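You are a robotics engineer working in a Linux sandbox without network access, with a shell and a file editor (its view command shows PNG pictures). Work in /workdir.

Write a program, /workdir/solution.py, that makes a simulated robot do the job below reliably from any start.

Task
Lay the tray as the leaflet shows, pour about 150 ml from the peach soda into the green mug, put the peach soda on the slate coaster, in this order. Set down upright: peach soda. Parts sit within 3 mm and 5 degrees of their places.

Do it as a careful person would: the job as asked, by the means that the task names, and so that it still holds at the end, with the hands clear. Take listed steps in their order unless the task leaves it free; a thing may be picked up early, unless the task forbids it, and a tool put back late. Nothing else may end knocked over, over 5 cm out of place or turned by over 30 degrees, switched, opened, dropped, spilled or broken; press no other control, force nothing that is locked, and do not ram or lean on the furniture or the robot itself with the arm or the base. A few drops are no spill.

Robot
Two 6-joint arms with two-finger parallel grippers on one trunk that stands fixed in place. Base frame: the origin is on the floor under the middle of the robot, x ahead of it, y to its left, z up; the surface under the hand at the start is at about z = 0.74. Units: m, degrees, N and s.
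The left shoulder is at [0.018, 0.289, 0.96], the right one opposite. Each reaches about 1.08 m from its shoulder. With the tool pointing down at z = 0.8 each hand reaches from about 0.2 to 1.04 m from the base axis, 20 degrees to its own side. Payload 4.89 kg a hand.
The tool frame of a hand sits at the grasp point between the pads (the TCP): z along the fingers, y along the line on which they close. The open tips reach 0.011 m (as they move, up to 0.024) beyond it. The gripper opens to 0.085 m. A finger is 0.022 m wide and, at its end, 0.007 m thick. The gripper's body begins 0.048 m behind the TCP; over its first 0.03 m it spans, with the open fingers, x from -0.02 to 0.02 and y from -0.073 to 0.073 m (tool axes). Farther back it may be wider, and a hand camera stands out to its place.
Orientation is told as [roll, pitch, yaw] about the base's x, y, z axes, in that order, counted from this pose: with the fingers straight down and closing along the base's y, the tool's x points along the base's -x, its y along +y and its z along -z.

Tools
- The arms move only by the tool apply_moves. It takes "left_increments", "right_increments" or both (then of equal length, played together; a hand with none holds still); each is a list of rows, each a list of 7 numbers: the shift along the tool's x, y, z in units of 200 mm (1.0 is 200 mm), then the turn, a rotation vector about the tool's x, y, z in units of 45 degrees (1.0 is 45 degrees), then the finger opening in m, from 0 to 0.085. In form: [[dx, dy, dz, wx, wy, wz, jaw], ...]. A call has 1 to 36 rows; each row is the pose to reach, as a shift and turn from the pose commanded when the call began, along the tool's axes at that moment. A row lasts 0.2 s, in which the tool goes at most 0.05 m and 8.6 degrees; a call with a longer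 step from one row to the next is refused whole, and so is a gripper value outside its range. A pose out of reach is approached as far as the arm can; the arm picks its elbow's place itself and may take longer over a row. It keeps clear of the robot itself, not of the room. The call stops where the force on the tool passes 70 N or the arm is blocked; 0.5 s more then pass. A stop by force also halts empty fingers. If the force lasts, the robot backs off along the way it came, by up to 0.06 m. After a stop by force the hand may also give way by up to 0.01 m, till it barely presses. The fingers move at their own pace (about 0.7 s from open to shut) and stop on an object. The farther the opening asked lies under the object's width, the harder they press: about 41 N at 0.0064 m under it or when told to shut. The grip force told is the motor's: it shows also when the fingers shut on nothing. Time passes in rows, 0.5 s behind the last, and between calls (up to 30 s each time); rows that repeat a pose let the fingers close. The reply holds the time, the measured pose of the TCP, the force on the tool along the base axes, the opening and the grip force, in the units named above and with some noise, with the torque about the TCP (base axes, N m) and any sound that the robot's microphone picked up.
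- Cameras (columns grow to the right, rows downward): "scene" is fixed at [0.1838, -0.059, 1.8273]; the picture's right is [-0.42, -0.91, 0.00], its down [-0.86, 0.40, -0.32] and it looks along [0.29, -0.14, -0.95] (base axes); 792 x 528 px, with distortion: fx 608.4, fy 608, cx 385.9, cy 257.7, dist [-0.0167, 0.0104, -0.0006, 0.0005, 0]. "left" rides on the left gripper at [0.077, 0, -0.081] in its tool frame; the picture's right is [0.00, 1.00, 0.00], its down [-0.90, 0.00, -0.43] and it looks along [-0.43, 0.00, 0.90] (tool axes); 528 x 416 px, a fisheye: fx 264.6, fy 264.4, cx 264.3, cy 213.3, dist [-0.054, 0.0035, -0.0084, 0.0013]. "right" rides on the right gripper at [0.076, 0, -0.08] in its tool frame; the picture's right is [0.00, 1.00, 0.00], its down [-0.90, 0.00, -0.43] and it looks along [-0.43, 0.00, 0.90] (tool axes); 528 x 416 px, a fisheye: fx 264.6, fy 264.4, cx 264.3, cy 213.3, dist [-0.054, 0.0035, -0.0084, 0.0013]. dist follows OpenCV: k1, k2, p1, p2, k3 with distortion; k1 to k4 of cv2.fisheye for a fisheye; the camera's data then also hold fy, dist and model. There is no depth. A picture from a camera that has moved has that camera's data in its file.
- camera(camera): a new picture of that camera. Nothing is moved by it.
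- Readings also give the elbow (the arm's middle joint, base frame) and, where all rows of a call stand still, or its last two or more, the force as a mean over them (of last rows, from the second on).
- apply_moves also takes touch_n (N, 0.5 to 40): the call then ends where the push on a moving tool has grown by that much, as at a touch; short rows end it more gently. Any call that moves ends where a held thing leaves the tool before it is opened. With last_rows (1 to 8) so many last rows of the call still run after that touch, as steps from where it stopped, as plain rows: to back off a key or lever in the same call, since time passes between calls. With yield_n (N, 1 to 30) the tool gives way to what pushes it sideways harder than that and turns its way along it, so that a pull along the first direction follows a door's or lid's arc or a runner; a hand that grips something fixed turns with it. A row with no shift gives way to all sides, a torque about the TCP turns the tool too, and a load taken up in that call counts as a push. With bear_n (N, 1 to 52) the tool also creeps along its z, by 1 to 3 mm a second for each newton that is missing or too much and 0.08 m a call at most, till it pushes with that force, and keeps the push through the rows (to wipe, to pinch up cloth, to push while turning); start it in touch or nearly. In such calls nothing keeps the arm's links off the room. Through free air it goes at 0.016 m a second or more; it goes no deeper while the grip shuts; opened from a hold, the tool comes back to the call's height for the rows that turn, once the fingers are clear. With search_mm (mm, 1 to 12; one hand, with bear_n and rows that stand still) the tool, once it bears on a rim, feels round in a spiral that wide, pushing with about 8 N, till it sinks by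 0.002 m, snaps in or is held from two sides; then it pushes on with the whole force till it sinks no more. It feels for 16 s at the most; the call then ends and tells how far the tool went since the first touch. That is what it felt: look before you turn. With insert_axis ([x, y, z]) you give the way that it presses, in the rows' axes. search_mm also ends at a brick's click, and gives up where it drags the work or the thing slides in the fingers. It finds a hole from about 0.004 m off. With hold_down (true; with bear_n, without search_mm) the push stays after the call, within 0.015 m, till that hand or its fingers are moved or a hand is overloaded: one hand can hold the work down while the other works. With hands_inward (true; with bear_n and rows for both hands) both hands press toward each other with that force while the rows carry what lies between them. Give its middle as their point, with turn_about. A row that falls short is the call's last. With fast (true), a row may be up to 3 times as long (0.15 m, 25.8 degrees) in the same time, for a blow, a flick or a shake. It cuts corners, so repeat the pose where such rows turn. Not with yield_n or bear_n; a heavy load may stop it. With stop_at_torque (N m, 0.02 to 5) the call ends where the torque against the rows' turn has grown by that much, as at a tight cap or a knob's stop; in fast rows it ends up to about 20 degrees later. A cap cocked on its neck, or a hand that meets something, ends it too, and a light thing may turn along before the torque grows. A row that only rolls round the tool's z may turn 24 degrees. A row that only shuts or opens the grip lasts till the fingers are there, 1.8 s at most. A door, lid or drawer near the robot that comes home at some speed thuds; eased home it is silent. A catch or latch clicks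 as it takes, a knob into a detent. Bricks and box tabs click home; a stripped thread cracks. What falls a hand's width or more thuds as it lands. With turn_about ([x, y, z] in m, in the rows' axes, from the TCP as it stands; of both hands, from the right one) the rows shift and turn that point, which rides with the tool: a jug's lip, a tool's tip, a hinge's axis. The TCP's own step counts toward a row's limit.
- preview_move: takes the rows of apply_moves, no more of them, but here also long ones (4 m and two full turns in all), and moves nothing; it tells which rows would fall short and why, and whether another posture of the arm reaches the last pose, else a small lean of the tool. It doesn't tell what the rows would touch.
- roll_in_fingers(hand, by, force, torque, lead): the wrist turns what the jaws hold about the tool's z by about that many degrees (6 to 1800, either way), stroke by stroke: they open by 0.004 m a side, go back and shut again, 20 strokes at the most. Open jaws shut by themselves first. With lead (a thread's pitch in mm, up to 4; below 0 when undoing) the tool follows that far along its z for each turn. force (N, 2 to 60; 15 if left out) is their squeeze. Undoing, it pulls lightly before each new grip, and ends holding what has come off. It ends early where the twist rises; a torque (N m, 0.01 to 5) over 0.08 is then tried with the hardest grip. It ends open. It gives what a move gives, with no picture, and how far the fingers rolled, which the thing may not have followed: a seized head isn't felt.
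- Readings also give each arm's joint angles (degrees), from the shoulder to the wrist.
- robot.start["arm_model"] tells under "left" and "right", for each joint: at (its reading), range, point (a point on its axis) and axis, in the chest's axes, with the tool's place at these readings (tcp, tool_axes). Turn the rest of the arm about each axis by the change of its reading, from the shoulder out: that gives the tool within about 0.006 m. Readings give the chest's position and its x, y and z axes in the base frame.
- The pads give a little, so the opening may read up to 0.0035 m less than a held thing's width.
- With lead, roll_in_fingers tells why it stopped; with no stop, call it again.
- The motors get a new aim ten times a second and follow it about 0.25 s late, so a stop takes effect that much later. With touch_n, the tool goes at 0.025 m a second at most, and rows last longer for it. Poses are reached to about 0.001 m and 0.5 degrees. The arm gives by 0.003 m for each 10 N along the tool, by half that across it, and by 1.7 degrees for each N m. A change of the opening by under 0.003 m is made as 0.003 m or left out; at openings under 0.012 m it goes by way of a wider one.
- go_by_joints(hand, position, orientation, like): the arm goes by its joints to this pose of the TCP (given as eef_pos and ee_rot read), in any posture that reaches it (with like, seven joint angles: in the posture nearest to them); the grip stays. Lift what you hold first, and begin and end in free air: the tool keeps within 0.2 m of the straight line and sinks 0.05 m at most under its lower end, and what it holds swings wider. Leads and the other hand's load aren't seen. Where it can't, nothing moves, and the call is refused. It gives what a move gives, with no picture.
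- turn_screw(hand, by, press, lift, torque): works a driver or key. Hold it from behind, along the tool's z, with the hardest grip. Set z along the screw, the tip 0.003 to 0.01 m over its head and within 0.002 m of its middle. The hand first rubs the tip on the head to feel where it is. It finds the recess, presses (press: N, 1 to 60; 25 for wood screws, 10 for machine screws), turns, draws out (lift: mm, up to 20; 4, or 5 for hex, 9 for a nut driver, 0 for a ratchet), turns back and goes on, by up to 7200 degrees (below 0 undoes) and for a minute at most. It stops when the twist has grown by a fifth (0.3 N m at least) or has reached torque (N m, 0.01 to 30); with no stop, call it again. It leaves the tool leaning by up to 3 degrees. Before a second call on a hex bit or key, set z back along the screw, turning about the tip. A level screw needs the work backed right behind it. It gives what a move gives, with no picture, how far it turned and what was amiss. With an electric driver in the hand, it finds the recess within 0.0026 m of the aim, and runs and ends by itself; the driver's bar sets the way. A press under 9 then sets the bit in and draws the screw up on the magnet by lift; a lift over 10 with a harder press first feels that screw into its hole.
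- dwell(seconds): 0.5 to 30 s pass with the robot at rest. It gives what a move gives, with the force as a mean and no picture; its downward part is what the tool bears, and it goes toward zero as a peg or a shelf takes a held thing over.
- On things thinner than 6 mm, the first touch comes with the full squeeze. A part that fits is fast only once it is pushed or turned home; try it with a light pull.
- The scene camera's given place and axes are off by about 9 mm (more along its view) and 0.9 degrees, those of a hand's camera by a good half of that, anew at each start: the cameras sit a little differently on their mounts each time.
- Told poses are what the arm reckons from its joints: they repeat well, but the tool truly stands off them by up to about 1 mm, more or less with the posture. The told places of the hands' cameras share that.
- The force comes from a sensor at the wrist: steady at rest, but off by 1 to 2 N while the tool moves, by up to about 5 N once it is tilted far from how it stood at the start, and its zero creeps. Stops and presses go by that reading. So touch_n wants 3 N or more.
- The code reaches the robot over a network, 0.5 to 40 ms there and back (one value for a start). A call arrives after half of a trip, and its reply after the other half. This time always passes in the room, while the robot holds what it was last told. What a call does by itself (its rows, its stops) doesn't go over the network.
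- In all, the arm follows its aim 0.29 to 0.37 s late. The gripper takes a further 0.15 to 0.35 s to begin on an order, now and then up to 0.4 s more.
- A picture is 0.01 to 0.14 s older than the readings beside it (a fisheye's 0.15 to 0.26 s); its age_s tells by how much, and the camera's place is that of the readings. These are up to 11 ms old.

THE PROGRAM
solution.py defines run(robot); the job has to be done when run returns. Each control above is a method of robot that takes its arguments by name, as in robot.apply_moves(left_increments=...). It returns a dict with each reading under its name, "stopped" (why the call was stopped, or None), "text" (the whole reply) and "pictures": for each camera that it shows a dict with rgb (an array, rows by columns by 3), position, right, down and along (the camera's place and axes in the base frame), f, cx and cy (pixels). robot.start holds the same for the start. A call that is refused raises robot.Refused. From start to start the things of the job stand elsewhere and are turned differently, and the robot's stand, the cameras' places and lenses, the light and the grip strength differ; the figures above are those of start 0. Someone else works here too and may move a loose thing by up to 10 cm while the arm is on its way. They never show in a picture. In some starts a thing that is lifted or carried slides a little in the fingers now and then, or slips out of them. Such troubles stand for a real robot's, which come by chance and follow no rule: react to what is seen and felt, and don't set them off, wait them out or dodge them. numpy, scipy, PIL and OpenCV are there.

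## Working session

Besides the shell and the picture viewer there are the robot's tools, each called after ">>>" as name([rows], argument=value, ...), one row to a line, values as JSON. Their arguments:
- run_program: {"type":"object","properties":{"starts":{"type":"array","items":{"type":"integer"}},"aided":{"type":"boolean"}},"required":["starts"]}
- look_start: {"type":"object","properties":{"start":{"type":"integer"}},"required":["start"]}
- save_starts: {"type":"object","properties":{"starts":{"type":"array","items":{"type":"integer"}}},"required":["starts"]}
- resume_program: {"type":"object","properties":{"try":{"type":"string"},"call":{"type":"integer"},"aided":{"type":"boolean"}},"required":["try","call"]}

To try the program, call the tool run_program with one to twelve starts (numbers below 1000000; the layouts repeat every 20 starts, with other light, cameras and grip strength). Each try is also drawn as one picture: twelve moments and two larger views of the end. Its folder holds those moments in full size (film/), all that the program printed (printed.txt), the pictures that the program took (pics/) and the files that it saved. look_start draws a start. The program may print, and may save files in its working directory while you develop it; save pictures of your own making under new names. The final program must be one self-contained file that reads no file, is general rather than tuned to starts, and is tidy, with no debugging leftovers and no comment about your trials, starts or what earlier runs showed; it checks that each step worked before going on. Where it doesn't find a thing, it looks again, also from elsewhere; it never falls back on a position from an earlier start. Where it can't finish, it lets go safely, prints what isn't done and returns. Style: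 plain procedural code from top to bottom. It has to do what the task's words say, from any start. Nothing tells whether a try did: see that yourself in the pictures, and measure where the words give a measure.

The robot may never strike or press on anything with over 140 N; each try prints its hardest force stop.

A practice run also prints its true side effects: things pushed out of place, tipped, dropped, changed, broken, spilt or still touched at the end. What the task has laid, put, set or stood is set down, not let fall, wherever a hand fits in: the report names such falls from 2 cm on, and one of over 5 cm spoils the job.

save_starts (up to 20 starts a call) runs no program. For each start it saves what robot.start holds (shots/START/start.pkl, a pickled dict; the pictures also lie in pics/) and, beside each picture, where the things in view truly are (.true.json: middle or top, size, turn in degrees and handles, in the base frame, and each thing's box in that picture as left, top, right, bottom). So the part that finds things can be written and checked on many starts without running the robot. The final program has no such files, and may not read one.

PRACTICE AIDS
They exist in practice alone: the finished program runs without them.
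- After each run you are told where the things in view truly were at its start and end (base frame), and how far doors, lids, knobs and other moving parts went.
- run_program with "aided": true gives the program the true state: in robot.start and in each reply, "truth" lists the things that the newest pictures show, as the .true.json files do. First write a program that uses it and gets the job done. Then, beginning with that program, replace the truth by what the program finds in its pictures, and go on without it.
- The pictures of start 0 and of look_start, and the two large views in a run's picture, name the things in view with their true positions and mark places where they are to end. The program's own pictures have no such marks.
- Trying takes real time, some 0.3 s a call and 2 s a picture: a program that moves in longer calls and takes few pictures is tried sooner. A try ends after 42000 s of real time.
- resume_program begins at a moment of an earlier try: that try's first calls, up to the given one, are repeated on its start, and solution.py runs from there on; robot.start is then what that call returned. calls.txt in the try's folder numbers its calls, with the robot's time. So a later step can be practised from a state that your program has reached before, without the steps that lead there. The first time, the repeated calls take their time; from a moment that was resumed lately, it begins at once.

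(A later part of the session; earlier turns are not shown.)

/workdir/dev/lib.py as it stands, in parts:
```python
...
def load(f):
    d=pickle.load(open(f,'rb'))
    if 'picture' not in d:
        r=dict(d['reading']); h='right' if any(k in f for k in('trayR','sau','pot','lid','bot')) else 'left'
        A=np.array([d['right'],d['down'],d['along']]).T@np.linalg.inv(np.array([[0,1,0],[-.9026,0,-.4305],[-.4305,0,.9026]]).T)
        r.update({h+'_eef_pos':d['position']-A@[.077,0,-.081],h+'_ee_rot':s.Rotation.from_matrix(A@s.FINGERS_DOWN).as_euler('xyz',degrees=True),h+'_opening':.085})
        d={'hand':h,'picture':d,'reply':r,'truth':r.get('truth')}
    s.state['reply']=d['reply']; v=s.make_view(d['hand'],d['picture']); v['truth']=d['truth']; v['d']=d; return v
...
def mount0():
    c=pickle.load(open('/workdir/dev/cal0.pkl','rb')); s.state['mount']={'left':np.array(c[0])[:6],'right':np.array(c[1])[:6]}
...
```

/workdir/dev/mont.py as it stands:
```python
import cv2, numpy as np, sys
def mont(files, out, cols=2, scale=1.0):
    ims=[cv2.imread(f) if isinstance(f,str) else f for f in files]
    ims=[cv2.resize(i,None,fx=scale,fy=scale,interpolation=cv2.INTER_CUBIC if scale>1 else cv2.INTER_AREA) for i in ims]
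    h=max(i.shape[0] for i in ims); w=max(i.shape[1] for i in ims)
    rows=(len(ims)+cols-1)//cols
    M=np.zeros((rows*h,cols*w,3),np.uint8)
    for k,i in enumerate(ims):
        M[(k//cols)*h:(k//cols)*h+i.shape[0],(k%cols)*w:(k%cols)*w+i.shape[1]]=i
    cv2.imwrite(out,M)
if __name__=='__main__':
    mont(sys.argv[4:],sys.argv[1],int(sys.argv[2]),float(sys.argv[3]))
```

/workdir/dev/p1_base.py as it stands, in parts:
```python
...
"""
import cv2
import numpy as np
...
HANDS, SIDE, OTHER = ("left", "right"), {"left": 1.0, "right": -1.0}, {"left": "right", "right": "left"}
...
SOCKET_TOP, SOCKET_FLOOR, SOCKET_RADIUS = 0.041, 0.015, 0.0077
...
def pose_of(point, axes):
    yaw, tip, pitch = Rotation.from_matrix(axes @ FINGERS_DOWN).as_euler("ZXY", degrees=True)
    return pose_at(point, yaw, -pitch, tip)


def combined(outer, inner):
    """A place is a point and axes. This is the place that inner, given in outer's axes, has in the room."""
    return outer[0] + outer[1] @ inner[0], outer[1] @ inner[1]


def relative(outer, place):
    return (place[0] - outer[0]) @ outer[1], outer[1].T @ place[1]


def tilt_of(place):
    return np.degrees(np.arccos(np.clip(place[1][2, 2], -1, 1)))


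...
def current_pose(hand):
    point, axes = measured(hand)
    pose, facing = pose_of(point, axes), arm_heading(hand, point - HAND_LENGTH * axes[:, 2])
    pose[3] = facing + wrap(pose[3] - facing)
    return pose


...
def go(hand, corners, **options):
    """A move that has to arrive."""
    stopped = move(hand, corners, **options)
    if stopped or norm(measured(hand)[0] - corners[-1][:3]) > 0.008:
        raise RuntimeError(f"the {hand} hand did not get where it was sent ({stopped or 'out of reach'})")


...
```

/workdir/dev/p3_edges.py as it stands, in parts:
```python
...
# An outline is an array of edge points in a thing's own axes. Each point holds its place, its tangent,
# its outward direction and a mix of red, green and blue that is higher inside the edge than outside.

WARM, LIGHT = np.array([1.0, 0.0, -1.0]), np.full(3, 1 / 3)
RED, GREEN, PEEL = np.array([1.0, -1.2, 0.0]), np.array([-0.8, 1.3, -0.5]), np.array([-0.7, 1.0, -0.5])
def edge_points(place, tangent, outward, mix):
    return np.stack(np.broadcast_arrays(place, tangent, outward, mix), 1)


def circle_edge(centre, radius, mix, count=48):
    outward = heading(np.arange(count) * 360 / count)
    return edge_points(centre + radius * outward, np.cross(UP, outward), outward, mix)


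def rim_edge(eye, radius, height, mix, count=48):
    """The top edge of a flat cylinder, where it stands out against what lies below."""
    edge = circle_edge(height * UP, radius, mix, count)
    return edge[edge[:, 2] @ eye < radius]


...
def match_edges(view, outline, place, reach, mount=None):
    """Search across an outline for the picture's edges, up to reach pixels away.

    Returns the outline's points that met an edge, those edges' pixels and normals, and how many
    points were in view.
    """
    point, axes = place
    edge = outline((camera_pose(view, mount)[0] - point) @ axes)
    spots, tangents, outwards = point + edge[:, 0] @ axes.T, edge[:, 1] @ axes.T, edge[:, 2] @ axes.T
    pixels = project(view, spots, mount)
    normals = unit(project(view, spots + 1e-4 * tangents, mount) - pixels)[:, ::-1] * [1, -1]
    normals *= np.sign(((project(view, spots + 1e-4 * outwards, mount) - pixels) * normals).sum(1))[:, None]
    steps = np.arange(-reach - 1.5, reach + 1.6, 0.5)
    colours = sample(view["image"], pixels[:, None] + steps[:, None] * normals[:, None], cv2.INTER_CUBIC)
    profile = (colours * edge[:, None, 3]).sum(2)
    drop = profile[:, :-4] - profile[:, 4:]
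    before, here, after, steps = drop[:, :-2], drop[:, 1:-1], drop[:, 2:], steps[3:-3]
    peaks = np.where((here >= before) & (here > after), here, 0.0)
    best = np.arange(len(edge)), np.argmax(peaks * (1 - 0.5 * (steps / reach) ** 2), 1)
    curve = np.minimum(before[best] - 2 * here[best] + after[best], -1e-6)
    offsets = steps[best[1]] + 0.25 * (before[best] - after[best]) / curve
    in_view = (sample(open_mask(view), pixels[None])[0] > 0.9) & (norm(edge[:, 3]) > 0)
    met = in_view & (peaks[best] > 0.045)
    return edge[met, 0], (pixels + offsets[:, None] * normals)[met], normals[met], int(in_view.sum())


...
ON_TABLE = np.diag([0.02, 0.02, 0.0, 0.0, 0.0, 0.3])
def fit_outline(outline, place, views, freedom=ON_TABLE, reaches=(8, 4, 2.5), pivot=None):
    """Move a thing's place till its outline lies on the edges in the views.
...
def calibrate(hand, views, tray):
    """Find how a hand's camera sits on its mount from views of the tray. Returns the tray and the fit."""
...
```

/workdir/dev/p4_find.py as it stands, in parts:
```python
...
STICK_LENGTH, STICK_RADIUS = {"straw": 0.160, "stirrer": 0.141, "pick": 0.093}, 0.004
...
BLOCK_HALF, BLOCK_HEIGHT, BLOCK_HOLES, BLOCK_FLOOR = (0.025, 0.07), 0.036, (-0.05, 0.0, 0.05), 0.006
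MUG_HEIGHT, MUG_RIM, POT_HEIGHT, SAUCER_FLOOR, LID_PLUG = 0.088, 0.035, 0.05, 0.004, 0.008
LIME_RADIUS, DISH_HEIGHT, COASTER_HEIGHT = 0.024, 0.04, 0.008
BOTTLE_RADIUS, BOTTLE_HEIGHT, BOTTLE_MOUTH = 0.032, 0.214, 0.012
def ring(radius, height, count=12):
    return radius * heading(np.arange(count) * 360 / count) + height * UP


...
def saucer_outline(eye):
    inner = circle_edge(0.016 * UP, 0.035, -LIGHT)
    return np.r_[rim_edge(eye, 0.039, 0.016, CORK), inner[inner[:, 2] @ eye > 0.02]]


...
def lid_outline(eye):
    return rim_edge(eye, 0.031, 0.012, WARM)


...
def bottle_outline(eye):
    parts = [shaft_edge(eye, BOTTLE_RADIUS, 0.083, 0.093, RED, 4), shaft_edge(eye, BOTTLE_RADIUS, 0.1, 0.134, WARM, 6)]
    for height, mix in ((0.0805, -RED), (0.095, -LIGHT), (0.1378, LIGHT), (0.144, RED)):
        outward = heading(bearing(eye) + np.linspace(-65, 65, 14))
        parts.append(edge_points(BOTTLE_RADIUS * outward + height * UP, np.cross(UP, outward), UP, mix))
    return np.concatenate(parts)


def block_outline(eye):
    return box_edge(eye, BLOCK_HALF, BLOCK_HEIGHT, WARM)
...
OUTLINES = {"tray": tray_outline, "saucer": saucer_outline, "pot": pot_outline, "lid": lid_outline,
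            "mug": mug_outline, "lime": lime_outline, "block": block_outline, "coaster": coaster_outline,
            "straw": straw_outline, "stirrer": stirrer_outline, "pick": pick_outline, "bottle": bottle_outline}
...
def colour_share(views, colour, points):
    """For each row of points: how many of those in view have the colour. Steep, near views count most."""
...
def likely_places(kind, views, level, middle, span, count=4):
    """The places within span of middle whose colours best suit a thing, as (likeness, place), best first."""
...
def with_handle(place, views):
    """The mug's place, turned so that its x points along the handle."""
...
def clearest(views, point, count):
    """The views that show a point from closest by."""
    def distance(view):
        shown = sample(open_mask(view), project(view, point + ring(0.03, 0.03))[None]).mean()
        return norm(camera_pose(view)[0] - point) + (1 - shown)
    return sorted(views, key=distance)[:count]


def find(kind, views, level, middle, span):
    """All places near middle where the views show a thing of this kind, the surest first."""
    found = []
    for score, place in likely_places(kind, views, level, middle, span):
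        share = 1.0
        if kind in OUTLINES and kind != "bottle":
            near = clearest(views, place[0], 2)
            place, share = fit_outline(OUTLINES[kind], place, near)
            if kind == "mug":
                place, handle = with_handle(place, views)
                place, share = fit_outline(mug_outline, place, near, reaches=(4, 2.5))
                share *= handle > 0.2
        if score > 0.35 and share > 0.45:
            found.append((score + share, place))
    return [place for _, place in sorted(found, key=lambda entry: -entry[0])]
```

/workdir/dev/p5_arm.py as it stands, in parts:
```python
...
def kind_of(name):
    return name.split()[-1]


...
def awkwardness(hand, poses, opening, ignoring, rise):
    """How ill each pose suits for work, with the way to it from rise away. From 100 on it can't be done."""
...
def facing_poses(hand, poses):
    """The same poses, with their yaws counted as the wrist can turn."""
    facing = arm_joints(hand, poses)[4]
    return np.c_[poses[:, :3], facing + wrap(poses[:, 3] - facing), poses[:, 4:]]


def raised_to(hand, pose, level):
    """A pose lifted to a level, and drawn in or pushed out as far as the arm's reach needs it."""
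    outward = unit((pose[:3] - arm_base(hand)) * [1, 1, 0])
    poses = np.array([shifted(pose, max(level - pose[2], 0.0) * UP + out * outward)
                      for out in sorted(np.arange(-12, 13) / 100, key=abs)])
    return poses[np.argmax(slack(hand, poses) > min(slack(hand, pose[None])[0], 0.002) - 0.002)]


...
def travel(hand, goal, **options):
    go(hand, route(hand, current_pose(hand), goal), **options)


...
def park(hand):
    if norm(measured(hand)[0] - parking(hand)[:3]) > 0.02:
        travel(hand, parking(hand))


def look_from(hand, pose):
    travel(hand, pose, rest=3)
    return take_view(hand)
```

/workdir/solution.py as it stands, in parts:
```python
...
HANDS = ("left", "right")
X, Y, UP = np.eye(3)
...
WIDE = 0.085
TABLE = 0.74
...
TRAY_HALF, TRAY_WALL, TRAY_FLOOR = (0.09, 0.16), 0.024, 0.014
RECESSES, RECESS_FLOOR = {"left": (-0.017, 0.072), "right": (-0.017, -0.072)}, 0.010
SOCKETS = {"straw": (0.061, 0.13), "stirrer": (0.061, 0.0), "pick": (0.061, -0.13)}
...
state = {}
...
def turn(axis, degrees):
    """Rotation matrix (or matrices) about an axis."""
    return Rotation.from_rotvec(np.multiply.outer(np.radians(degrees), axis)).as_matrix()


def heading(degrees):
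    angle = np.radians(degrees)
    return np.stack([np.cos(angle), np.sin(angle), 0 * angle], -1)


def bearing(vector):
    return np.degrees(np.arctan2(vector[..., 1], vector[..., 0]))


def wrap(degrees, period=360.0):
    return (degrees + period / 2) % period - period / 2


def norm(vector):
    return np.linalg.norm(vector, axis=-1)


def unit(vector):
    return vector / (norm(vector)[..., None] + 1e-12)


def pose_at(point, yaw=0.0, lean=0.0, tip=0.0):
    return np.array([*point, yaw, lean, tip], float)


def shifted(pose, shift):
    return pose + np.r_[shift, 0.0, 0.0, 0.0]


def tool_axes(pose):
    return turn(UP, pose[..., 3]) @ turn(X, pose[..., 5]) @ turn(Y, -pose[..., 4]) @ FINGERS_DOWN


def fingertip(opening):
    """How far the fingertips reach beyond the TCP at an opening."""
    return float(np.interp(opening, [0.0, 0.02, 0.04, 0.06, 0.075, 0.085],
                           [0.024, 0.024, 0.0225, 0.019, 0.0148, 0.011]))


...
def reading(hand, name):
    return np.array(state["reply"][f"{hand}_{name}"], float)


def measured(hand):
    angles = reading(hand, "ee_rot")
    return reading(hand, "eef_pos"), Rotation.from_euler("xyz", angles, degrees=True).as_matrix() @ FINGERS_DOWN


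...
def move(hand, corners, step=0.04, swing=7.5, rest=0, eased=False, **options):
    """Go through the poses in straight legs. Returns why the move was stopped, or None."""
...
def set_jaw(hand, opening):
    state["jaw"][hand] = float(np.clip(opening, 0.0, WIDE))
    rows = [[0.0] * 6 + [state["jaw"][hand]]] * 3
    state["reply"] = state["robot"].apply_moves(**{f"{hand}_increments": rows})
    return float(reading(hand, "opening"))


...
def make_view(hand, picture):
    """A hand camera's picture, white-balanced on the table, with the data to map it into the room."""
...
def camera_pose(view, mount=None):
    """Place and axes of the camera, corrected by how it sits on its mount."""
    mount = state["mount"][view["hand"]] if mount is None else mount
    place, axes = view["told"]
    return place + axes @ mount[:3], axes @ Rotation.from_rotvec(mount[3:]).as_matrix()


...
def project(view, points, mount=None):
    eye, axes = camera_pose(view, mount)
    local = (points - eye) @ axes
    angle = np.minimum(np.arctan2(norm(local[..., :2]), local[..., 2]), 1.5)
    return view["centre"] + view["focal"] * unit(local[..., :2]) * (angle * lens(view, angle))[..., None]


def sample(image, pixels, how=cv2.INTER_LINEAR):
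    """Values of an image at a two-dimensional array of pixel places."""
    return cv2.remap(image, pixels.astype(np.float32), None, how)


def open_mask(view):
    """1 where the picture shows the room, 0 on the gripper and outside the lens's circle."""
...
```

```bash
cd /workdir/dev; python3 - <<'EOF'
p=open('p3_edges.py').read()
p=p.replace("""# its outward direction and a mix of red, green and blue that is higher inside the edge than outside.
""","""# its outward direction and a mix of red, green and blue that is higher inside the edge than outside
# (ANY stands for any change of colour).
""")
p=p.replace("WARM, LIGHT = np.array([1.0, 0.0, -1.0]), np.full(3, 1 / 3)","WARM, LIGHT, ANY = np.array([1.0, 0.0, -1.0]), np.full(3, 1 / 3), np.zeros(3)")
p=p.replace("""    profile = (colours * edge[:, None, 3]).sum(2)
    drop = profile[:, :-4] - profile[:, 4:]
""","""    change, mix = colours[:, :-4] - colours[:, 4:], edge[:, None, 3]
    drop = np.where(norm(mix) > 0, (change * mix).sum(2), 0.7 * norm(change))
""")
p=p.replace("(sample(open_mask(view), pixels[None])[0] > 0.9) & (norm(edge[:, 3]) > 0)","sample(open_mask(view), pixels[None])[0] > 0.9")
open('p3_edges.py','w').write(p)
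p=open('p4_find.py').read()
p=p.replace("circle_edge(0.016 * UP, 0.035, -LIGHT)","circle_edge(0.016 * UP, 0.0356, -LIGHT)")
p=p.replace("    return rim_edge(eye, 0.031, 0.012, WARM)","    return rim_edge(eye, 0.0307, 0.0124, ANY, 72)")
p=p.replace("""        parts.append(edge_points(BOTTLE_RADIUS * outward + height * UP, np.cross(UP, outward), UP, mix))
    return np.concatenate(parts)
""","""        parts.append(edge_points(BOTTLE_RADIUS * outward + height * UP, np.cross(UP, outward), UP, mix))
    if eye[2] > BOTTLE_HEIGHT + 0.05:
        parts.append(circle_edge(0.197 * UP, 0.016, LIGHT, 32))
    return np.concatenate(parts)
""")
a=p.index("def find(kind")
p=p[:a]+'''def find(kind, views, level, middle, span):
    """All places near middle where the views show a thing of this kind, the surest first."""
    found = []
    for score, place in likely_places(kind, views, level, middle, span):
        share, near = 1.0, clearest(views, place[0], 2)
        if kind == "bottle":
            fitted, fit = fit_outline(bottle_outline, place, views, reaches=(14, 7, 4, 2.5))
            place, share = (fitted, 1 + fit) if fit > 0.4 else (place, 1.0)
        elif kind in OUTLINES:
            place, share = fit_outline(OUTLINES[kind], place, near, reaches=(20, 8, 4, 2.5)[kind != "tray":])
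        if kind == "mug":
            place, handle = with_handle(place, views)
            place, share = fit_outline(mug_outline, place, near, reaches=(4, 2.5))
            share *= handle > 0.15
        if score > 0.35 and share > 0.45:
            found.append((score + share, place))
    return [place for _, place in sorted(found, key=lambda entry: -entry[0])]


'''
open('p4_find.py','w').write(p)
EOF
cat > p6_look.py <<'EOF'
# ---------------------------------------------------------------- keeping track of the things

WHOLE_TABLE = (0.68, 0.0), (0.42, 0.75)
LOOKOUTS = [(hand, x, y * SIDE[hand]) for x, y in ((0.5, 0.42), (0.55, 0.12), (0.78, 0.42), (0.75, 0.14)) for hand in HANDS]
ROUND = ("saucer", "mug", "pot", "lid", "bottle")


def is_free(name, place):
    """Whether a thing can stand at a place, given where the others are."""
    for other, there in state["things"].items():
        x, y, z = relative(there, place)[0]
        if other == "leaflet":
            taken = x > -0.04 and -0.07 < y < 0.37
        elif other == "tray":
            taken = z < RECESS_FLOOR / 2 and abs(x) < TRAY_HALF[0] and abs(y) < TRAY_HALF[1]
        else:
            taken = kind_of(other) in ROUND and np.hypot(x, y) < 0.04 and abs(z) < 0.003
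        if taken and other != name:
            return False
    return True


def note_sticks(views):
    """Tell by their heads' colours which stick stands in which hole of the block."""
    holes = [combined(state["things"]["block"], (np.array([0, y, BLOCK_FLOOR]), np.eye(3))) for y in BLOCK_HOLES]
    for name, colour in (("stirrer", "orange"), ("pick", "red"), ("straw", "dark")):
        if name not in state["taken"]:
            heads = np.array([point + ring(0.003, STICK_LENGTH[name] - 0.006, 4) for point, _ in holes])
            state["things"][name] = holes.pop(int(np.argmax(colour_share(views, colour, heads))))


def note(name, place, views):
    """Remember a thing's place, and the places of what goes with it."""
    things = state["things"]
    if name == "tray":
        for part in state["laid"]:
            things[part] = combined(place, relative(things["tray"], things[part]))
    things[name] = place
    if name == "block":
        note_sticks(views)
    if name == "lime" and name not in state["taken"]:
        things["dish"] = np.r_[place[0][:2], TABLE], np.eye(3)


def spot(name, views, middle, span, level=None):
    """Search the views for a thing. Returns whether it was found."""
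    level = TABLE + DISH_HEIGHT * (name == "lime") if level is None else level
    places = [place for place in find(kind_of(name), views, level, middle, span) if is_free(name, place)]
    if places:
        note(name, places[0], views)
    return bool(places)


def still_there(name, views, least=0.55):
    """Refine a thing's place. Returns False where the views don't show it about there."""
    place = state["things"][name]
    freedom = np.diag([0.0005, 0.0005, 0, 0.03, 0.03, 0]) if name in STICK_LENGTH else ON_TABLE / 5
    fitted, share = fit_outline(OUTLINES[kind_of(name)], place, views, freedom)
    if share > least:
        note(name, fitted, views)
    return share > least


def look_around(what, found, views):
    """Add views from elsewhere till found(views) is true."""
    for hand, x, y in LOOKOUTS:
        if views and found(views):
            return
        if hand not in state["load"]:
            park(OTHER[hand])
            state["jaw"][hand] = WIDE
            views.append(look_from(hand, pose_at([x, y, 1.08])))
    if not found(views):
        raise RuntimeError(f"the {what} was not found")


def spot_tray_roughly(views):
    for score, place in likely_places("tray", views, TABLE, *WHOLE_TABLE, count=1):
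        if score > 0.55:
            state["things"]["tray"] = place
            return True
    return False


def calibrate_on_tray(hand, views):
    """Look at the tray from several sides and find the hand camera's true place from that."""
    side = SIDE[hand]
    for level in (1.0, 1.04):
        x, y, _ = state["things"]["tray"][0]
        for out, yaw in ((0.08, -100), (0.03, 0), (0.08, 80)):
            views.append(look_from(hand, pose_at([x - 0.04, y + side * out, level + 0.02 * (yaw != 0)], side * yaw)))
        for some in (views, views[-3:]):
            state["mount"][hand] = np.zeros(6)
            spot_tray_roughly(some[-3:])
            tray, share = calibrate(hand, some, state["things"]["tray"])
            if share > 0.75:
                state["things"]["tray"] = tray
                return
    raise RuntimeError(f"the {hand} camera could not be calibrated on the tray")


def survey():
    """Calibrate both hand cameras and find every thing of the job."""
    things = state["things"]
    look_around("tray", spot_tray_roughly, [make_view(hand, state["reply"]["pictures"][hand]) for hand in HANDS])
    x, y, _ = things["tray"][0]
    own = {hand: [look_from(hand, pose_at([x - 0.08, y + 0.36 * SIDE[hand], 1.08]))] for hand in HANDS}
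    calibrate_on_tray("left", own["left"])
    park("left")
    calibrate_on_tray("right", own["right"])
    views = own["left"] + own["right"]
    behind_tray = things["tray"][0][:2] + [0.27, -0.15], (0.17, 0.3)
    look_around("leaflet", lambda seen: spot("leaflet", seen, *behind_tray), views)
    for name in ("bottle", "block", "mug", "left saucer", "right saucer", "pot", "lid", "lime", "coaster"):
        look_around(name, lambda seen: spot(name, seen, *WHOLE_TABLE), views)
    things["right saucer"], things["left saucer"] = sorted([things[name] for name in RECESSES], key=lambda p: p[0][1])


def find_again(hand, name, views):
    """Search for a thing that is not where it was: first near by, then all over the table."""
    name = "block" if name in STICK_LENGTH else name
    point = state["things"][name][0]
    if spot(name, views, point[:2], 0.13):
        return
    if hand not in state["load"]:
        state["jaw"][hand] = WIDE
        views = [look_from(hand, raised_to(hand, pose_at(np.r_[point[:2], 0.8]), 1.03))]
        if spot(name, views, point[:2], 0.2):
            return
    look_around(name, lambda seen: spot(name, seen[-2:], *WHOLE_TABLE), [])


EOF
cat > p7_lay.py <<'EOF'
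# ---------------------------------------------------------------- taking and setting down

# For each kind: its width in the jaws; the openings before and in the grip; the height of the pinch on
# it and the pinch's distance from the fingertips; how deep it sinks into its seat; the hand's yaws
# relative to it; the turns that make no difference to it; the leans of the hand to choose from.
Grip = namedtuple("Grip", "width wide tight height depth seat yaws turns leans")
ALL_ROUND, FROM_ABOVE = tuple(range(0, 360, 15)), (0, 15, 30)
GRIPS = {"saucer": Grip(0.078, WIDE, 0.073, 0.012, 0.006, 0.005, ALL_ROUND, ALL_ROUND, (0, 15)),
         "mug": Grip(0.0735, WIDE, 0.067, 0.078, 0.018, 0.012, (165, 180, 195), (0,), FROM_ABOVE),
         "pot": Grip(0.062, WIDE, 0.056, 0.037, 0.015, 0.012, ALL_ROUND, ALL_ROUND, FROM_ABOVE),
         "lime": Grip(0.0065, 0.035, 0.005, 0.014, 0.009, 0.024, (0, 180), (0, 180), FROM_ABOVE),
         "lid": Grip(0.016, 0.045, 0.011, 0.025, 0.008, 0.008, ALL_ROUND, ALL_ROUND, (0, 15)),
         "straw": Grip(0.008, 0.035, 0.004, 0.147, 0.018, 0.026, ALL_ROUND, ALL_ROUND, FROM_ABOVE),
         "stirrer": Grip(0.018, 0.04, 0.013, 0.132, 0.015, 0.026, ALL_ROUND, ALL_ROUND, FROM_ABOVE),
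         "pick": Grip(0.015, 0.04, 0.010, 0.084, 0.012, 0.026, ALL_ROUND, ALL_ROUND, FROM_ABOVE),
         "bottle": Grip(0.059, WIDE, 0.056, 0.092, 0.015, 0.0, ALL_ROUND, ALL_ROUND, (65,))}


def goal_of(name):
    """The place where a thing is to end."""
    things = state["things"]
    tray = things["tray"]
    if name in RECESSES:
        return combined(tray, (np.r_[RECESSES[name], RECESS_FLOOR], np.eye(3)))
    if name in SOCKETS:
        return combined(tray, (np.r_[SOCKETS[name], SOCKET_FLOOR], np.eye(3)))
    base, offset = {"mug": ("left saucer", SAUCER_FLOOR * UP), "pot": ("right saucer", SAUCER_FLOOR * UP),
                    "lime": ("mug", MUG_RIM * X + MUG_HEIGHT * UP), "lid": ("pot", (POT_HEIGHT - LID_PLUG) * UP),
                    "bottle": ("coaster", COASTER_HEIGHT * UP)}[name]
    return things[base][0] + tray[1] @ offset, tray[1] @ turn(UP, 90.0 * (name == "mug"))


def grip_poses(hand, name, place, yaws, lean):
    """Poses in which a hand grips a thing at a place, for yaws counted from the thing's own."""
    grip = GRIPS[kind_of(name)]
    pinch = place[0] + (grip.height + 0.008 * np.sin(np.radians(lean)) * (grip.depth < 0.01)) * place[1][:, 2]
    poses = np.array([pose_at(pinch, bearing(place[1][:, 0]) + yaw, lean) for yaw in yaws])
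    poses[:, :3] -= (fingertip(grip.width) - grip.depth) * tool_axes(poses)[:, :, 2]
    return facing_poses(hand, poses)


def way_out(name, poses):
    """The shift that takes open fingers well clear of a thing."""
    return -0.11 * tool_axes(poses)[..., 2] if name == "bottle" else 0.085 * UP


def grip_costs(hand, name, place, lean, ignoring):
    poses, opening = grip_poses(hand, name, place, ALL_ROUND, lean), GRIPS[kind_of(name)].wide
    costs = awkwardness(hand, poses, opening, ignoring, way_out(name, poses))
    return costs + awkwardness(hand, poses, opening, ignoring, 0.12 * UP) if name == "bottle" else costs


def seats_of(name):
    """A thing itself and what it sits in: the fingers clear these by the way it is gripped."""
    return name, *{"mug": ["left saucer"], "pot": ["right saucer"], "lime": ["dish", "mug"], "lid": ["pot"]}.get(name, [])


def plan_grip(name, blocked):
    """The hand, lean and yaw that suit best both to take a thing and to set it down."""
    grip, place, options = GRIPS[kind_of(name)], state["things"][name], []
    for hand in HANDS:
        for lean in grip.leans:
            taking = grip_costs(hand, name, place, lean, seats_of(name))
            setting = grip_costs(hand, name, goal_of(name), lean, seats_of(name))
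            for yaw in grip.yaws:
                cost = taking[yaw // 15] + min(setting[(yaw + spin) % 360 // 15] for spin in grip.turns)
                cost += sum(10 for tried in blocked if abs(wrap(bearing(place[1][:, 0]) + yaw - tried, 180)) < 35)
                options.append((cost + 0.12 * (lean - grip.leans[0]), hand, lean, yaw))
    cost, hand, lean, yaw = min(options)
    if cost >= 100:
        raise RuntimeError(f"no hand can bring the {name} to its place")
    return hand, lean, yaw


def close_in(name, blocked):
    """Bring a hand up to a thing till two views in a row show it there. Returns the hand and its grip pose."""
    things = state["things"]
    for _ in range(5):
        hand, lean, yaw = plan_grip(name, blocked)
        park(OTHER[hand])
        state["jaw"][hand], planned = GRIPS[kind_of(name)].wide, things[name][0]
        pose = grip_poses(hand, name, things[name], [yaw], lean)[0]
        travel(hand, shifted(pose, way_out(name, pose)), rest=3)
        for nearer in (True, False):
            views = [take_view(hand)]
            if name in STICK_LENGTH and name not in state["taken"]:
                follow_block(views)
            if not still_there(name, views):
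                find_again(hand, name, views)
                break
            if norm(things[name][0] - planned) > 0.02:
                break
            pose = grip_poses(hand, name, things[name], [yaw], lean)[0]
            if not nearer:
                return hand, pose
            go(hand, [shifted(pose, way_out(name, pose) * (0.7 if name == "bottle" else 0.6))], rest=3)
    raise RuntimeError(f"the {name} could not be seen from close by")


def follow_block(views):
    """Refine the block's place, and with it the places of the sticks in it."""
    things = state["things"]
    block, share = fit_outline(block_outline, things["block"], views, ON_TABLE / 5)
    if share > 0.5:
        for name in set(STICK_LENGTH) - state["taken"]:
            things[name] = combined(block, relative(things["block"], things[name]))
        things["block"] = block


def between_pads(hand, name):
    """A thing's place in the tool's axes once the pads have centred it."""
    point, axes = relative(measured(hand), state["things"][name])
    height, flat = GRIPS[kind_of(name)].height, np.array([1.0, 0.0, 1.0])
    up = unit(axes[:, 2] * flat)
    left = unit(np.cross(up, {"mug": axes[:, 0], "lime": axes[:, 0] * flat}.get(name, np.cross(Y, up))))
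    return (point + height * axes[:, 2]) * flat - height * up, np.stack([np.cross(left, up), left, up], 1)


def is_holding(hand, name):
    return reading(hand, "grip_force") > 1.5 and abs(reading(hand, "opening") - GRIPS[kind_of(name)].width) < 0.0045


def take(name):
    """Grip a thing and lift it clear. Returns the hand that holds it."""
    grip, blocked = GRIPS[kind_of(name)], []
    for _ in range(4):
        hand, pose = close_in(name, blocked)
        for _ in range(2):
            if not move(hand, [shifted(pose, way_out(name, pose) / 2), pose], step=0.005, touch_n=6):
                go(hand, [pose], rest=1)
                set_jaw(hand, grip.tight)
                break
        if is_holding(hand, name):
            state["load"][hand] = name, between_pads(hand, name)
            state["taken"].add(name)
            go(hand, [shifted(pose, (0.02 + grip.seat) * UP)], step=0.012)
            return hand
        blocked.append(pose[3])
        set_jaw(hand, grip.wide)
        go(hand, [shifted(pose, way_out(name, pose))], step=0.02)
    raise RuntimeError(f"the {name} could not be gripped")


def check_load(hand, views):
    """Make sure that the hand still holds its thing, and see how that lies in the fingers now."""
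    name, held = state["load"][hand]
    if not is_holding(hand, name):
        raise RuntimeError(f"the {name} has slipped out of the fingers")
    if name in STICK_LENGTH:
        return
    tool = measured(hand)
    place, (across, closing, along), still = combined(tool, held), tool[1].T, np.zeros(3)
    freedom = np.array([np.r_[0.003 * across, still], np.r_[0.003 * along, still], np.r_[0.0002 * closing, still],
                        np.r_[still, 0.05 * closing * (name != "lime")], np.r_[still, 0.05 * UP * (name == "mug")]]).T
    pinch = place[0] + GRIPS[kind_of(name)].height * place[1][:, 2]
    fitted, share = fit_outline(OUTLINES[kind_of(name)], place, views, freedom, pivot=pinch)
    if share > 0.5:
        state["load"][hand] = name, relative(tool, fitted)


def pose_for(hand, goal, yaw):
    """The pose near a yaw in which the hand has its load at a goal."""
    name, (point, axes) = state["load"][hand]
    pose = pose_of(goal[0], goal[1] @ axes.T)
    pose[3] = yaw + wrap(pose[3] - yaw, 360 / len(GRIPS[kind_of(name)].turns))
    return shifted(pose, -tool_axes(pose) @ point)


def best_yaw(hand, goal):
    name = state["load"][hand][0]
    poses = facing_poses(hand, np.array([pose_for(hand, goal, yaw) for yaw in GRIPS[kind_of(name)].turns]))
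    costs = awkwardness(hand, poses, GRIPS[kind_of(name)].wide, seats_of(name), way_out(name, poses))
    costs += awkwardness(hand, poses, state["jaw"][hand], seats_of(name), 0.12 * UP) * (name == "bottle")
    return poses[np.argmin(costs + np.abs(poses[:, 3] - current_pose(hand)[3]) / 300), 3]


def check_seat(hand, name, views):
    """Refine the place where a thing is to go. Returns False if that has been moved away."""
    base = "coaster" if name == "bottle" else "tray"
    if not still_there(base, views, 0.3):
        find_again(hand, base, views)
        return False
    if name == "lime":
        still_there("mug", views)
    return True


def lower(hand, pose):
    """Lower the load till it touches, and feel for its seat. Returns whether it went all the way in."""
    name = state["load"][hand][0]

    def sink(height):
        level = np.r_[pose[:2], measured(hand)[0][2], pose[3:]]
        return move(hand, [level, shifted(pose, height * UP)], step=0.004, touch_n=4)

    def gap():
        return measured(hand)[0][2] - pose[2]

    if not sink(GRIPS[kind_of(name)].seat + 0.005):
        sink(-0.01)
    if gap() > 0.003 and is_holding(hand, name):
        move(hand, [shifted(pose, (gap() + 0.003) * UP)])
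        sink(-0.01)
    if gap() > 0.003 and is_holding(hand, name) and (name in STICK_LENGTH or name == "lid"):
        state["reply"] = state["robot"].apply_moves(
            **{f"{hand}_increments": [[0.0] * 6 + [state["jaw"][hand]]] * 2}, bear_n=6, search_mm=5,
            insert_axis=[float(part) for part in -UP @ measured(hand)[1]])
    return gap() < 0.003 and is_holding(hand, name)


def let_go(hand):
    """Open the fingers where the load stands and draw them clear."""
    name, held = state["load"].pop(hand)
    state["things"][name] = combined(measured(hand), held)
    set_jaw(hand, GRIPS[kind_of(name)].wide)
    pose = current_pose(hand)
    go(hand, [shifted(pose, way_out(name, pose))], step=0.025, rest=3)


def set_down(hand):
    """Carry the load to its place, seat it there and let go."""
    name = state["load"][hand][0]
    for _ in range(4):
        yaw, above = best_yaw(hand, goal_of(name)), (GRIPS[kind_of(name)].seat + 0.025) * UP
        travel(hand, shifted(pose_for(hand, goal_of(name), yaw), above), rest=3, eased=name == "bottle")
        views = [take_view(hand)]
        check_load(hand, views)
        if not check_seat(hand, name, views):
            continue
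        if lower(hand, pose_for(hand, goal_of(name), yaw)):
            let_go(hand)
            point, axes = state["things"][name]
            state["things"][name] = np.r_[point[:2], goal_of(name)[0][2]], turn(UP, bearing(axes[:, 0]))
            return
        go(hand, [shifted(current_pose(hand), above)], step=0.02)
    raise RuntimeError(f"the {name} does not go into its place")


def sits_well(name, views):
    """Whether the views show a thing at its place, with a margin on what the task allows."""
    if name != "bottle":
        still_there("tray", views, 0.3)
    if name in STICK_LENGTH:
        state["things"][name] = goal_of(name)
    if not still_there(name, views, 0.4):
        return False
    point, axes = relative(goal_of(name), state["things"][name])
    off = norm((point + axes[:, 2] * STICK_LENGTH.get(name, 0.0) / 2)[:2])
    turned = abs(wrap(bearing(axes[:, 0]), 180)) if name in ("mug", "lime") else 0.0
    return off < (0.012 if name == "bottle" else 0.0023) and turned < 3.5


def bring(name):
    """Take a thing to its place, and again where it slipped or does not sit well."""
    for _ in range(4):
        hand = take(name)
        set_down(hand)
        state["laid"].add(name)
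        if sits_well(name, [take_view(hand)]):
            return
        state["laid"].discard(name)
    raise RuntimeError(f"the {name} does not stay at its place")


EOF
cat > p9_run.py <<'EOF'
# ---------------------------------------------------------------- the job

def run(robot):
    state.clear()
    state.update(robot=robot, reply=robot.start, things={}, load={}, taken=set(), laid=set(),
                 jaw=dict.fromkeys(HANDS, WIDE), mount={hand: np.zeros(6) for hand in HANDS})
    parts = ["left saucer", "right saucer", "mug", "pot", "lime", "lid", "straw", "stirrer", "pick"]
    try:
        survey()
        for name in parts:
            bring(name)
        serve()
    except (RuntimeError, robot.Refused) as trouble:
        print(f"Stopped: {trouble}.")
EOF
cat > hooks.py <<'EOF'

# ======== dev hooks
import pickle, time, traceback
np.set_printoptions(precision=1,suppress=True,linewidth=200)
DEV={'n':0,'truth':None,'last':{}}
NM={'saucer':'cork saucer','pot':'olive pot','lid':'olive pot lid','mug':'green mug','lime':'lime slice','block':'straw block','coaster':'slate coaster','bottle':'peach soda','tray':'drinks tray','straw':'steel straw','stirrer':'stirrer','pick':'olive pick'}
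MID={'saucer':(0,0,.008),'pot':(0,0,.025),'lid':(0,0,.016),'mug':(.0175,0,.044),'lime':(0,0,0),'block':(0,0,.018),'coaster':(0,0,.004),'bottle':(0,0,.107),'tray':(0,0,.0205),'straw':(0,0,.08),'stirrer':(0,0,.0705),'pick':(0,0,.0465)}
def log(*a):
    with open('log.txt','a') as f: print(f"{state['reply'].get('t',0):6.1f}",*a,file=f)
def versus(name,place=None):
    k=kind_of(name); place=state['things'].get(name) if place is None else place
    if place is None: return 'none'
    if k not in NM: return f"{place[0]*1000}"
    c=place[0]+place[1]@MID[k]; L=[t for t in DEV['truth'] or [] if t['name']==NM[k] and 'centre' in t]
    s=f"{c*1000} tilt {tilt_of(place):.1f} yaw {bearing(place[1][:,0]):.1f}"
    if not L: return s
    t=min(L,key=lambda t:norm(t['centre']-c))
    return s+f" | err {(c-t['centre'])*1000} ttilt {t['tilt']}"+(f" tyaw {t['yaw']}" if k in('mug','lime') else '')
def wrapped(fn,after=None,before=None):
    f=globals()[fn]
    def g(*a,**k):
        if before: before(*a,**k)
        r=f(*a,**k)
        if after: after(r,*a,**k)
        return r
    globals()[fn]=g
def take_view(hand):
    r=state['robot'].camera(camera=hand); DEV['n']+=1; DEV['truth']=r.get('truth')
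    pickle.dump({'hand':hand,'picture':dict(r['pictures'][hand]),'reply':{k:v for k,v in state['reply'].items() if k not in('pictures','truth')},'truth':r.get('truth'),
                 'state':{k:v for k,v in state.items() if k not in('robot','reply')}},open(f"v{DEV['n']}.pkl",'wb'))
    log(f"view v{DEV['n']}",hand)
    for t in DEV['truth'] or []:
        if 'centre' in t and 'saucer' not in t['name']:
            o=DEV['last'].get(t['name']); DEV['last'][t['name']]=np.array(t['centre'])
            if o is not None and norm(o-t['centre'])>0.004 and t['name'] not in [NM[kind_of(n)] for n in state['taken']-state['laid']]+[DEV.get('cur')]: log('!!MOVED',t['name'],o*1000,t['centre'],t['tilt'])
    return make_view(hand,r['pictures'][hand])
def _mv(r,hand,corners,**k):
    snd=[l for l in state['reply']['text'].split('\n') if not l.startswith(('left_','right_','chest','t:','left joints','right joints'))and 'as much as was asked' not in l and l.strip()]
    if r or snd or 'touch_n' in k: log('  move',hand,'off',(measured(hand)[0]-corners[-1][:3])*1000,'F',reading(hand,'ft_force'),'TOUCH' if r and 'as much as' in r else '','!!'+' '.join(snd)[:300] if snd else '')
wrapped('move',_mv)
wrapped('fit_outline',lambda r,*a,**k:DEV.update(q=r[1]))
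wrapped('set_jaw',lambda r,hand,o:log('  jaw',hand,round(o*1000,1),round(r*1000,1),'N',reading(hand,'grip_force')))
wrapped('calibrate',lambda r,hand,*a:log('calibrate',hand,state['mount'][hand]*1000,round(r[1],2)))
wrapped('spot',lambda r,name,*a,**k:log('spot',name,r,versus(name)))
wrapped('still_there',lambda r,name,*a,**k:log('  there' if r else '!!NOT there',name,f"q {DEV['q']:.2f}",versus(name)))
wrapped('plan_grip',lambda r,name,*a:log('plan',name,r))
wrapped('take',lambda r,name:DEV.update(cur=NM[kind_of(name)]))
wrapped('check_load',lambda r,hand,*a:log('  load',state['load'][hand][0],f"q {DEV['q']:.2f}",'d',(state['load'][hand][1][0]-DEV['held'])*1000,versus(state['load'][hand][0],combined(measured(hand),state['load'][hand][1]))),lambda hand,*a:DEV.update(held=state['load'][hand][1][0]))
wrapped('lower',lambda r,hand,pose,*a:log('  lower' if r else '!!lower failed',(measured(hand)[0]-pose[:3])*1000,pose[3:]))
wrapped('sits_well',lambda r,name,*a:log('SITS' if r else '!!SITS NOT',name,(state['things'][name][0]-goal_of(name)[0])*1000,f"tilt {tilt_of(state['things'][name]):.1f}"))
wrapped('route',lambda r,hand,*a:log('  route',hand,len(r),'z',round(r[0][2],3),'to',r[-1]*[1000,1000,1000,1,1,1]))
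_run=run
def run(robot):
    _run(robot); log('END')
EOF
cat > build.sh <<'EOF'
#!/bin/sh
# build.sh            -> final solution.py;  build.sh a.py b.py -> with these dev files appended
cd /workdir/dev; cat p[0-9]_*.py "$@" > ../solution.py; python3 -m py_compile ../solution.py && wc -l ../solution.py
EOF
chmod +x build.sh
cat > t_lev.py <<'EOF'
from lib import *
mount0(); m=np.array([.52225,.02366,.75203])
V={n:load('../runs/008_start0/'+n+'.pkl') for n in 'l60 l76 l78 l80 l82 l84 l86 m2'.split()}
H=np.arange(0.0,0.084,0.002)
for n,v in V.items():
    e=s.camera_pose(v)[0]-m; P=m+(.02845+(H-.0103)*.0701)[:,None,None]*s.heading(s.bearing(-e)+np.linspace(-40,40,17))+H[:,None,None]*s.UP
    c=np.median(s.sample(v['image'],s.project(v,P)),1)
    print(n,'B  ',' '.join(f'{x:2.0f}' for x in c[:,2]*99)); print(n,'B/G',' '.join(f'{x:2.0f}' for x in c[:,2]/c[:,1]*90))
EOF
python3 t_lev.py
```

```text
Traceback (most recent call last):
  File "/workdir/dev/t_lev.py", line 1, in <module>
    from lib import *
  File "/workdir/dev/lib.py", line 5, in <module>
    exec(compile(''.join(open(f).read() for f in sorted(glob.glob('/workdir/dev/p[0-9]_*.py'))),'sol','exec'),s.__dict__)
    ~~~~^^^^^^^^^^^^^^^^^^^^^^^^^^^^^^^^^^^^^^^^^^^^^^^^^^^^^^^^^^^^^^^^^^^^^^^^^^^^^^^^^^^^^^^^^^^^^^^^^^^^^^^^^^^^^^^^^
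  File "sol", line 929, in <module>
NameError: name 'namedtuple' is not defined
```

```bash
cd /workdir/dev; ls p[0-9]*.py hooks.py build.sh; grep -q namedtuple p1_base.py || sed -i 's/^import cv2$/from collections import namedtuple\n\nimport cv2/' p1_base.py; python3 t_lev.py
```

```text
build.sh
hooks.py
p1_base.py
p2_cam.py
p3_edges.py
p4_find.py
p5_arm.py
p6_look.py
p7_lay.py
p9_run.py
l60 B   25 25 24 23 23 23 24 25 25 25 25 26 27 27 27 27 28 29 30 29 28 28 29 30 30 30 29 28 29 30 30 29 29 29 29 29 28 27 27 27 27 26
l60 B/G 74 73 73 73 73 73 73 74 74 73 70 67 64 60 58 57 57 57 58 56 55 55 56 56 56 57 55 53 55 56 56 56 56 58 59 58 57 57 58 58 61 62
l76 B   25 24 24 23 23 23 24 25 25 24 24 26 27 27 27 27 28 28 30 30 29 29 30 30 30 30 29 29 29 29 29 29 29 29 29 28 29 28 28 27 27 26
l76 B/G 75 74 73 73 73 75 75 75 74 73 69 66 65 61 58 58 57 56 58 57 56 56 57 57 55 56 55 54 54 55 55 56 57 58 58 57 58 58 60 60 62 62
l78 B   25 24 24 23 23 23 25 25 25 24 24 25 27 27 27 27 28 29 30 29 29 30 30 30 29 30 29 29 29 30 29 29 29 29 29 29 28 28 27 27 27 27
l78 B/G 74 74 73 73 72 72 74 75 75 72 70 67 64 61 58 58 57 57 57 57 56 56 56 56 55 57 55 54 55 56 55 55 55 57 58 58 57 58 58 59 61 63
l80 B   112 115 114 113 110 106 101 87 62 40 32 30 31 34 37 34 32 33 34 34 33 32 31 32 32 32 32 31 32 32 30 31 31 30 29 29 28 29 28 28 29 27
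l80 B/G 90 90 90 90 91 91 91 90 88 81 77 70 67 69 69 66 62 62 63 62 61 60 58 58 58 58 57 57 59 59 57 58 58 57 57 58 57 60 57 58 65 66
l82 B   100 106 106 105 104 103 101 101 99 96 92 87 70 49 35 31 31 32 34 34 33 33 31 32 32 33 33 35 37 37 40 43 41 37 34 34 32 32 30 29 31 30
l82 B/G 90 91 91 91 91 91 91 92 92 91 90 88 86 78 66 62 59 60 62 62 60 60 57 58 58 60 59 60 59 58 64 64 62 63 60 59 60 61 61 58 67 70
l84 B   93 96 96 97 97 97 97 97 97 97 97 97 97 100 103 103 99 91 86 83 67 44 34 35 33 35 34 38 41 46 40 35 33 31 30 30 31 32 31 38 33 32
l84 B/G 91 91 91 91 92 92 92 92 92 92 92 91 91 90 90 90 90 91 90 86 81 70 63 62 60 61 61 61 61 68 64 59 56 55 58 59 60 64 56 68 66 71
l86 B   95 97 97 99 98 97 101 101 102 102 102 102 102 103 103 103 103 103 102 102 101 99 96 92 85 73 52 38 36 37 39 36 33 34 35 36 34 31 31 34 35 35
l86 B/G 91 92 92 92 92 91 92 92 92 92 92 92 92 92 92 92 91 91 91 91 91 92 91 91 90 85 76 64 60 57 62 56 52 54 58 63 66 62 62 63 67 72
m2 B   39 39 39 39 38 39 39 38 38 38 39 41 42 42 42 42 42 42 43 44 45 45 44 42 41 38 38 36 35 34 35 35 35 35 35 34 35 35 35 36 39 37
m2 B/G 83 83 83 83 83 84 84 84 84 84 84 84 84 83 83 83 83 81 82 82 81 79 79 79 78 72 68 60 57 55 53 52 52 52 53 53 55 54 55 55 62 60
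```

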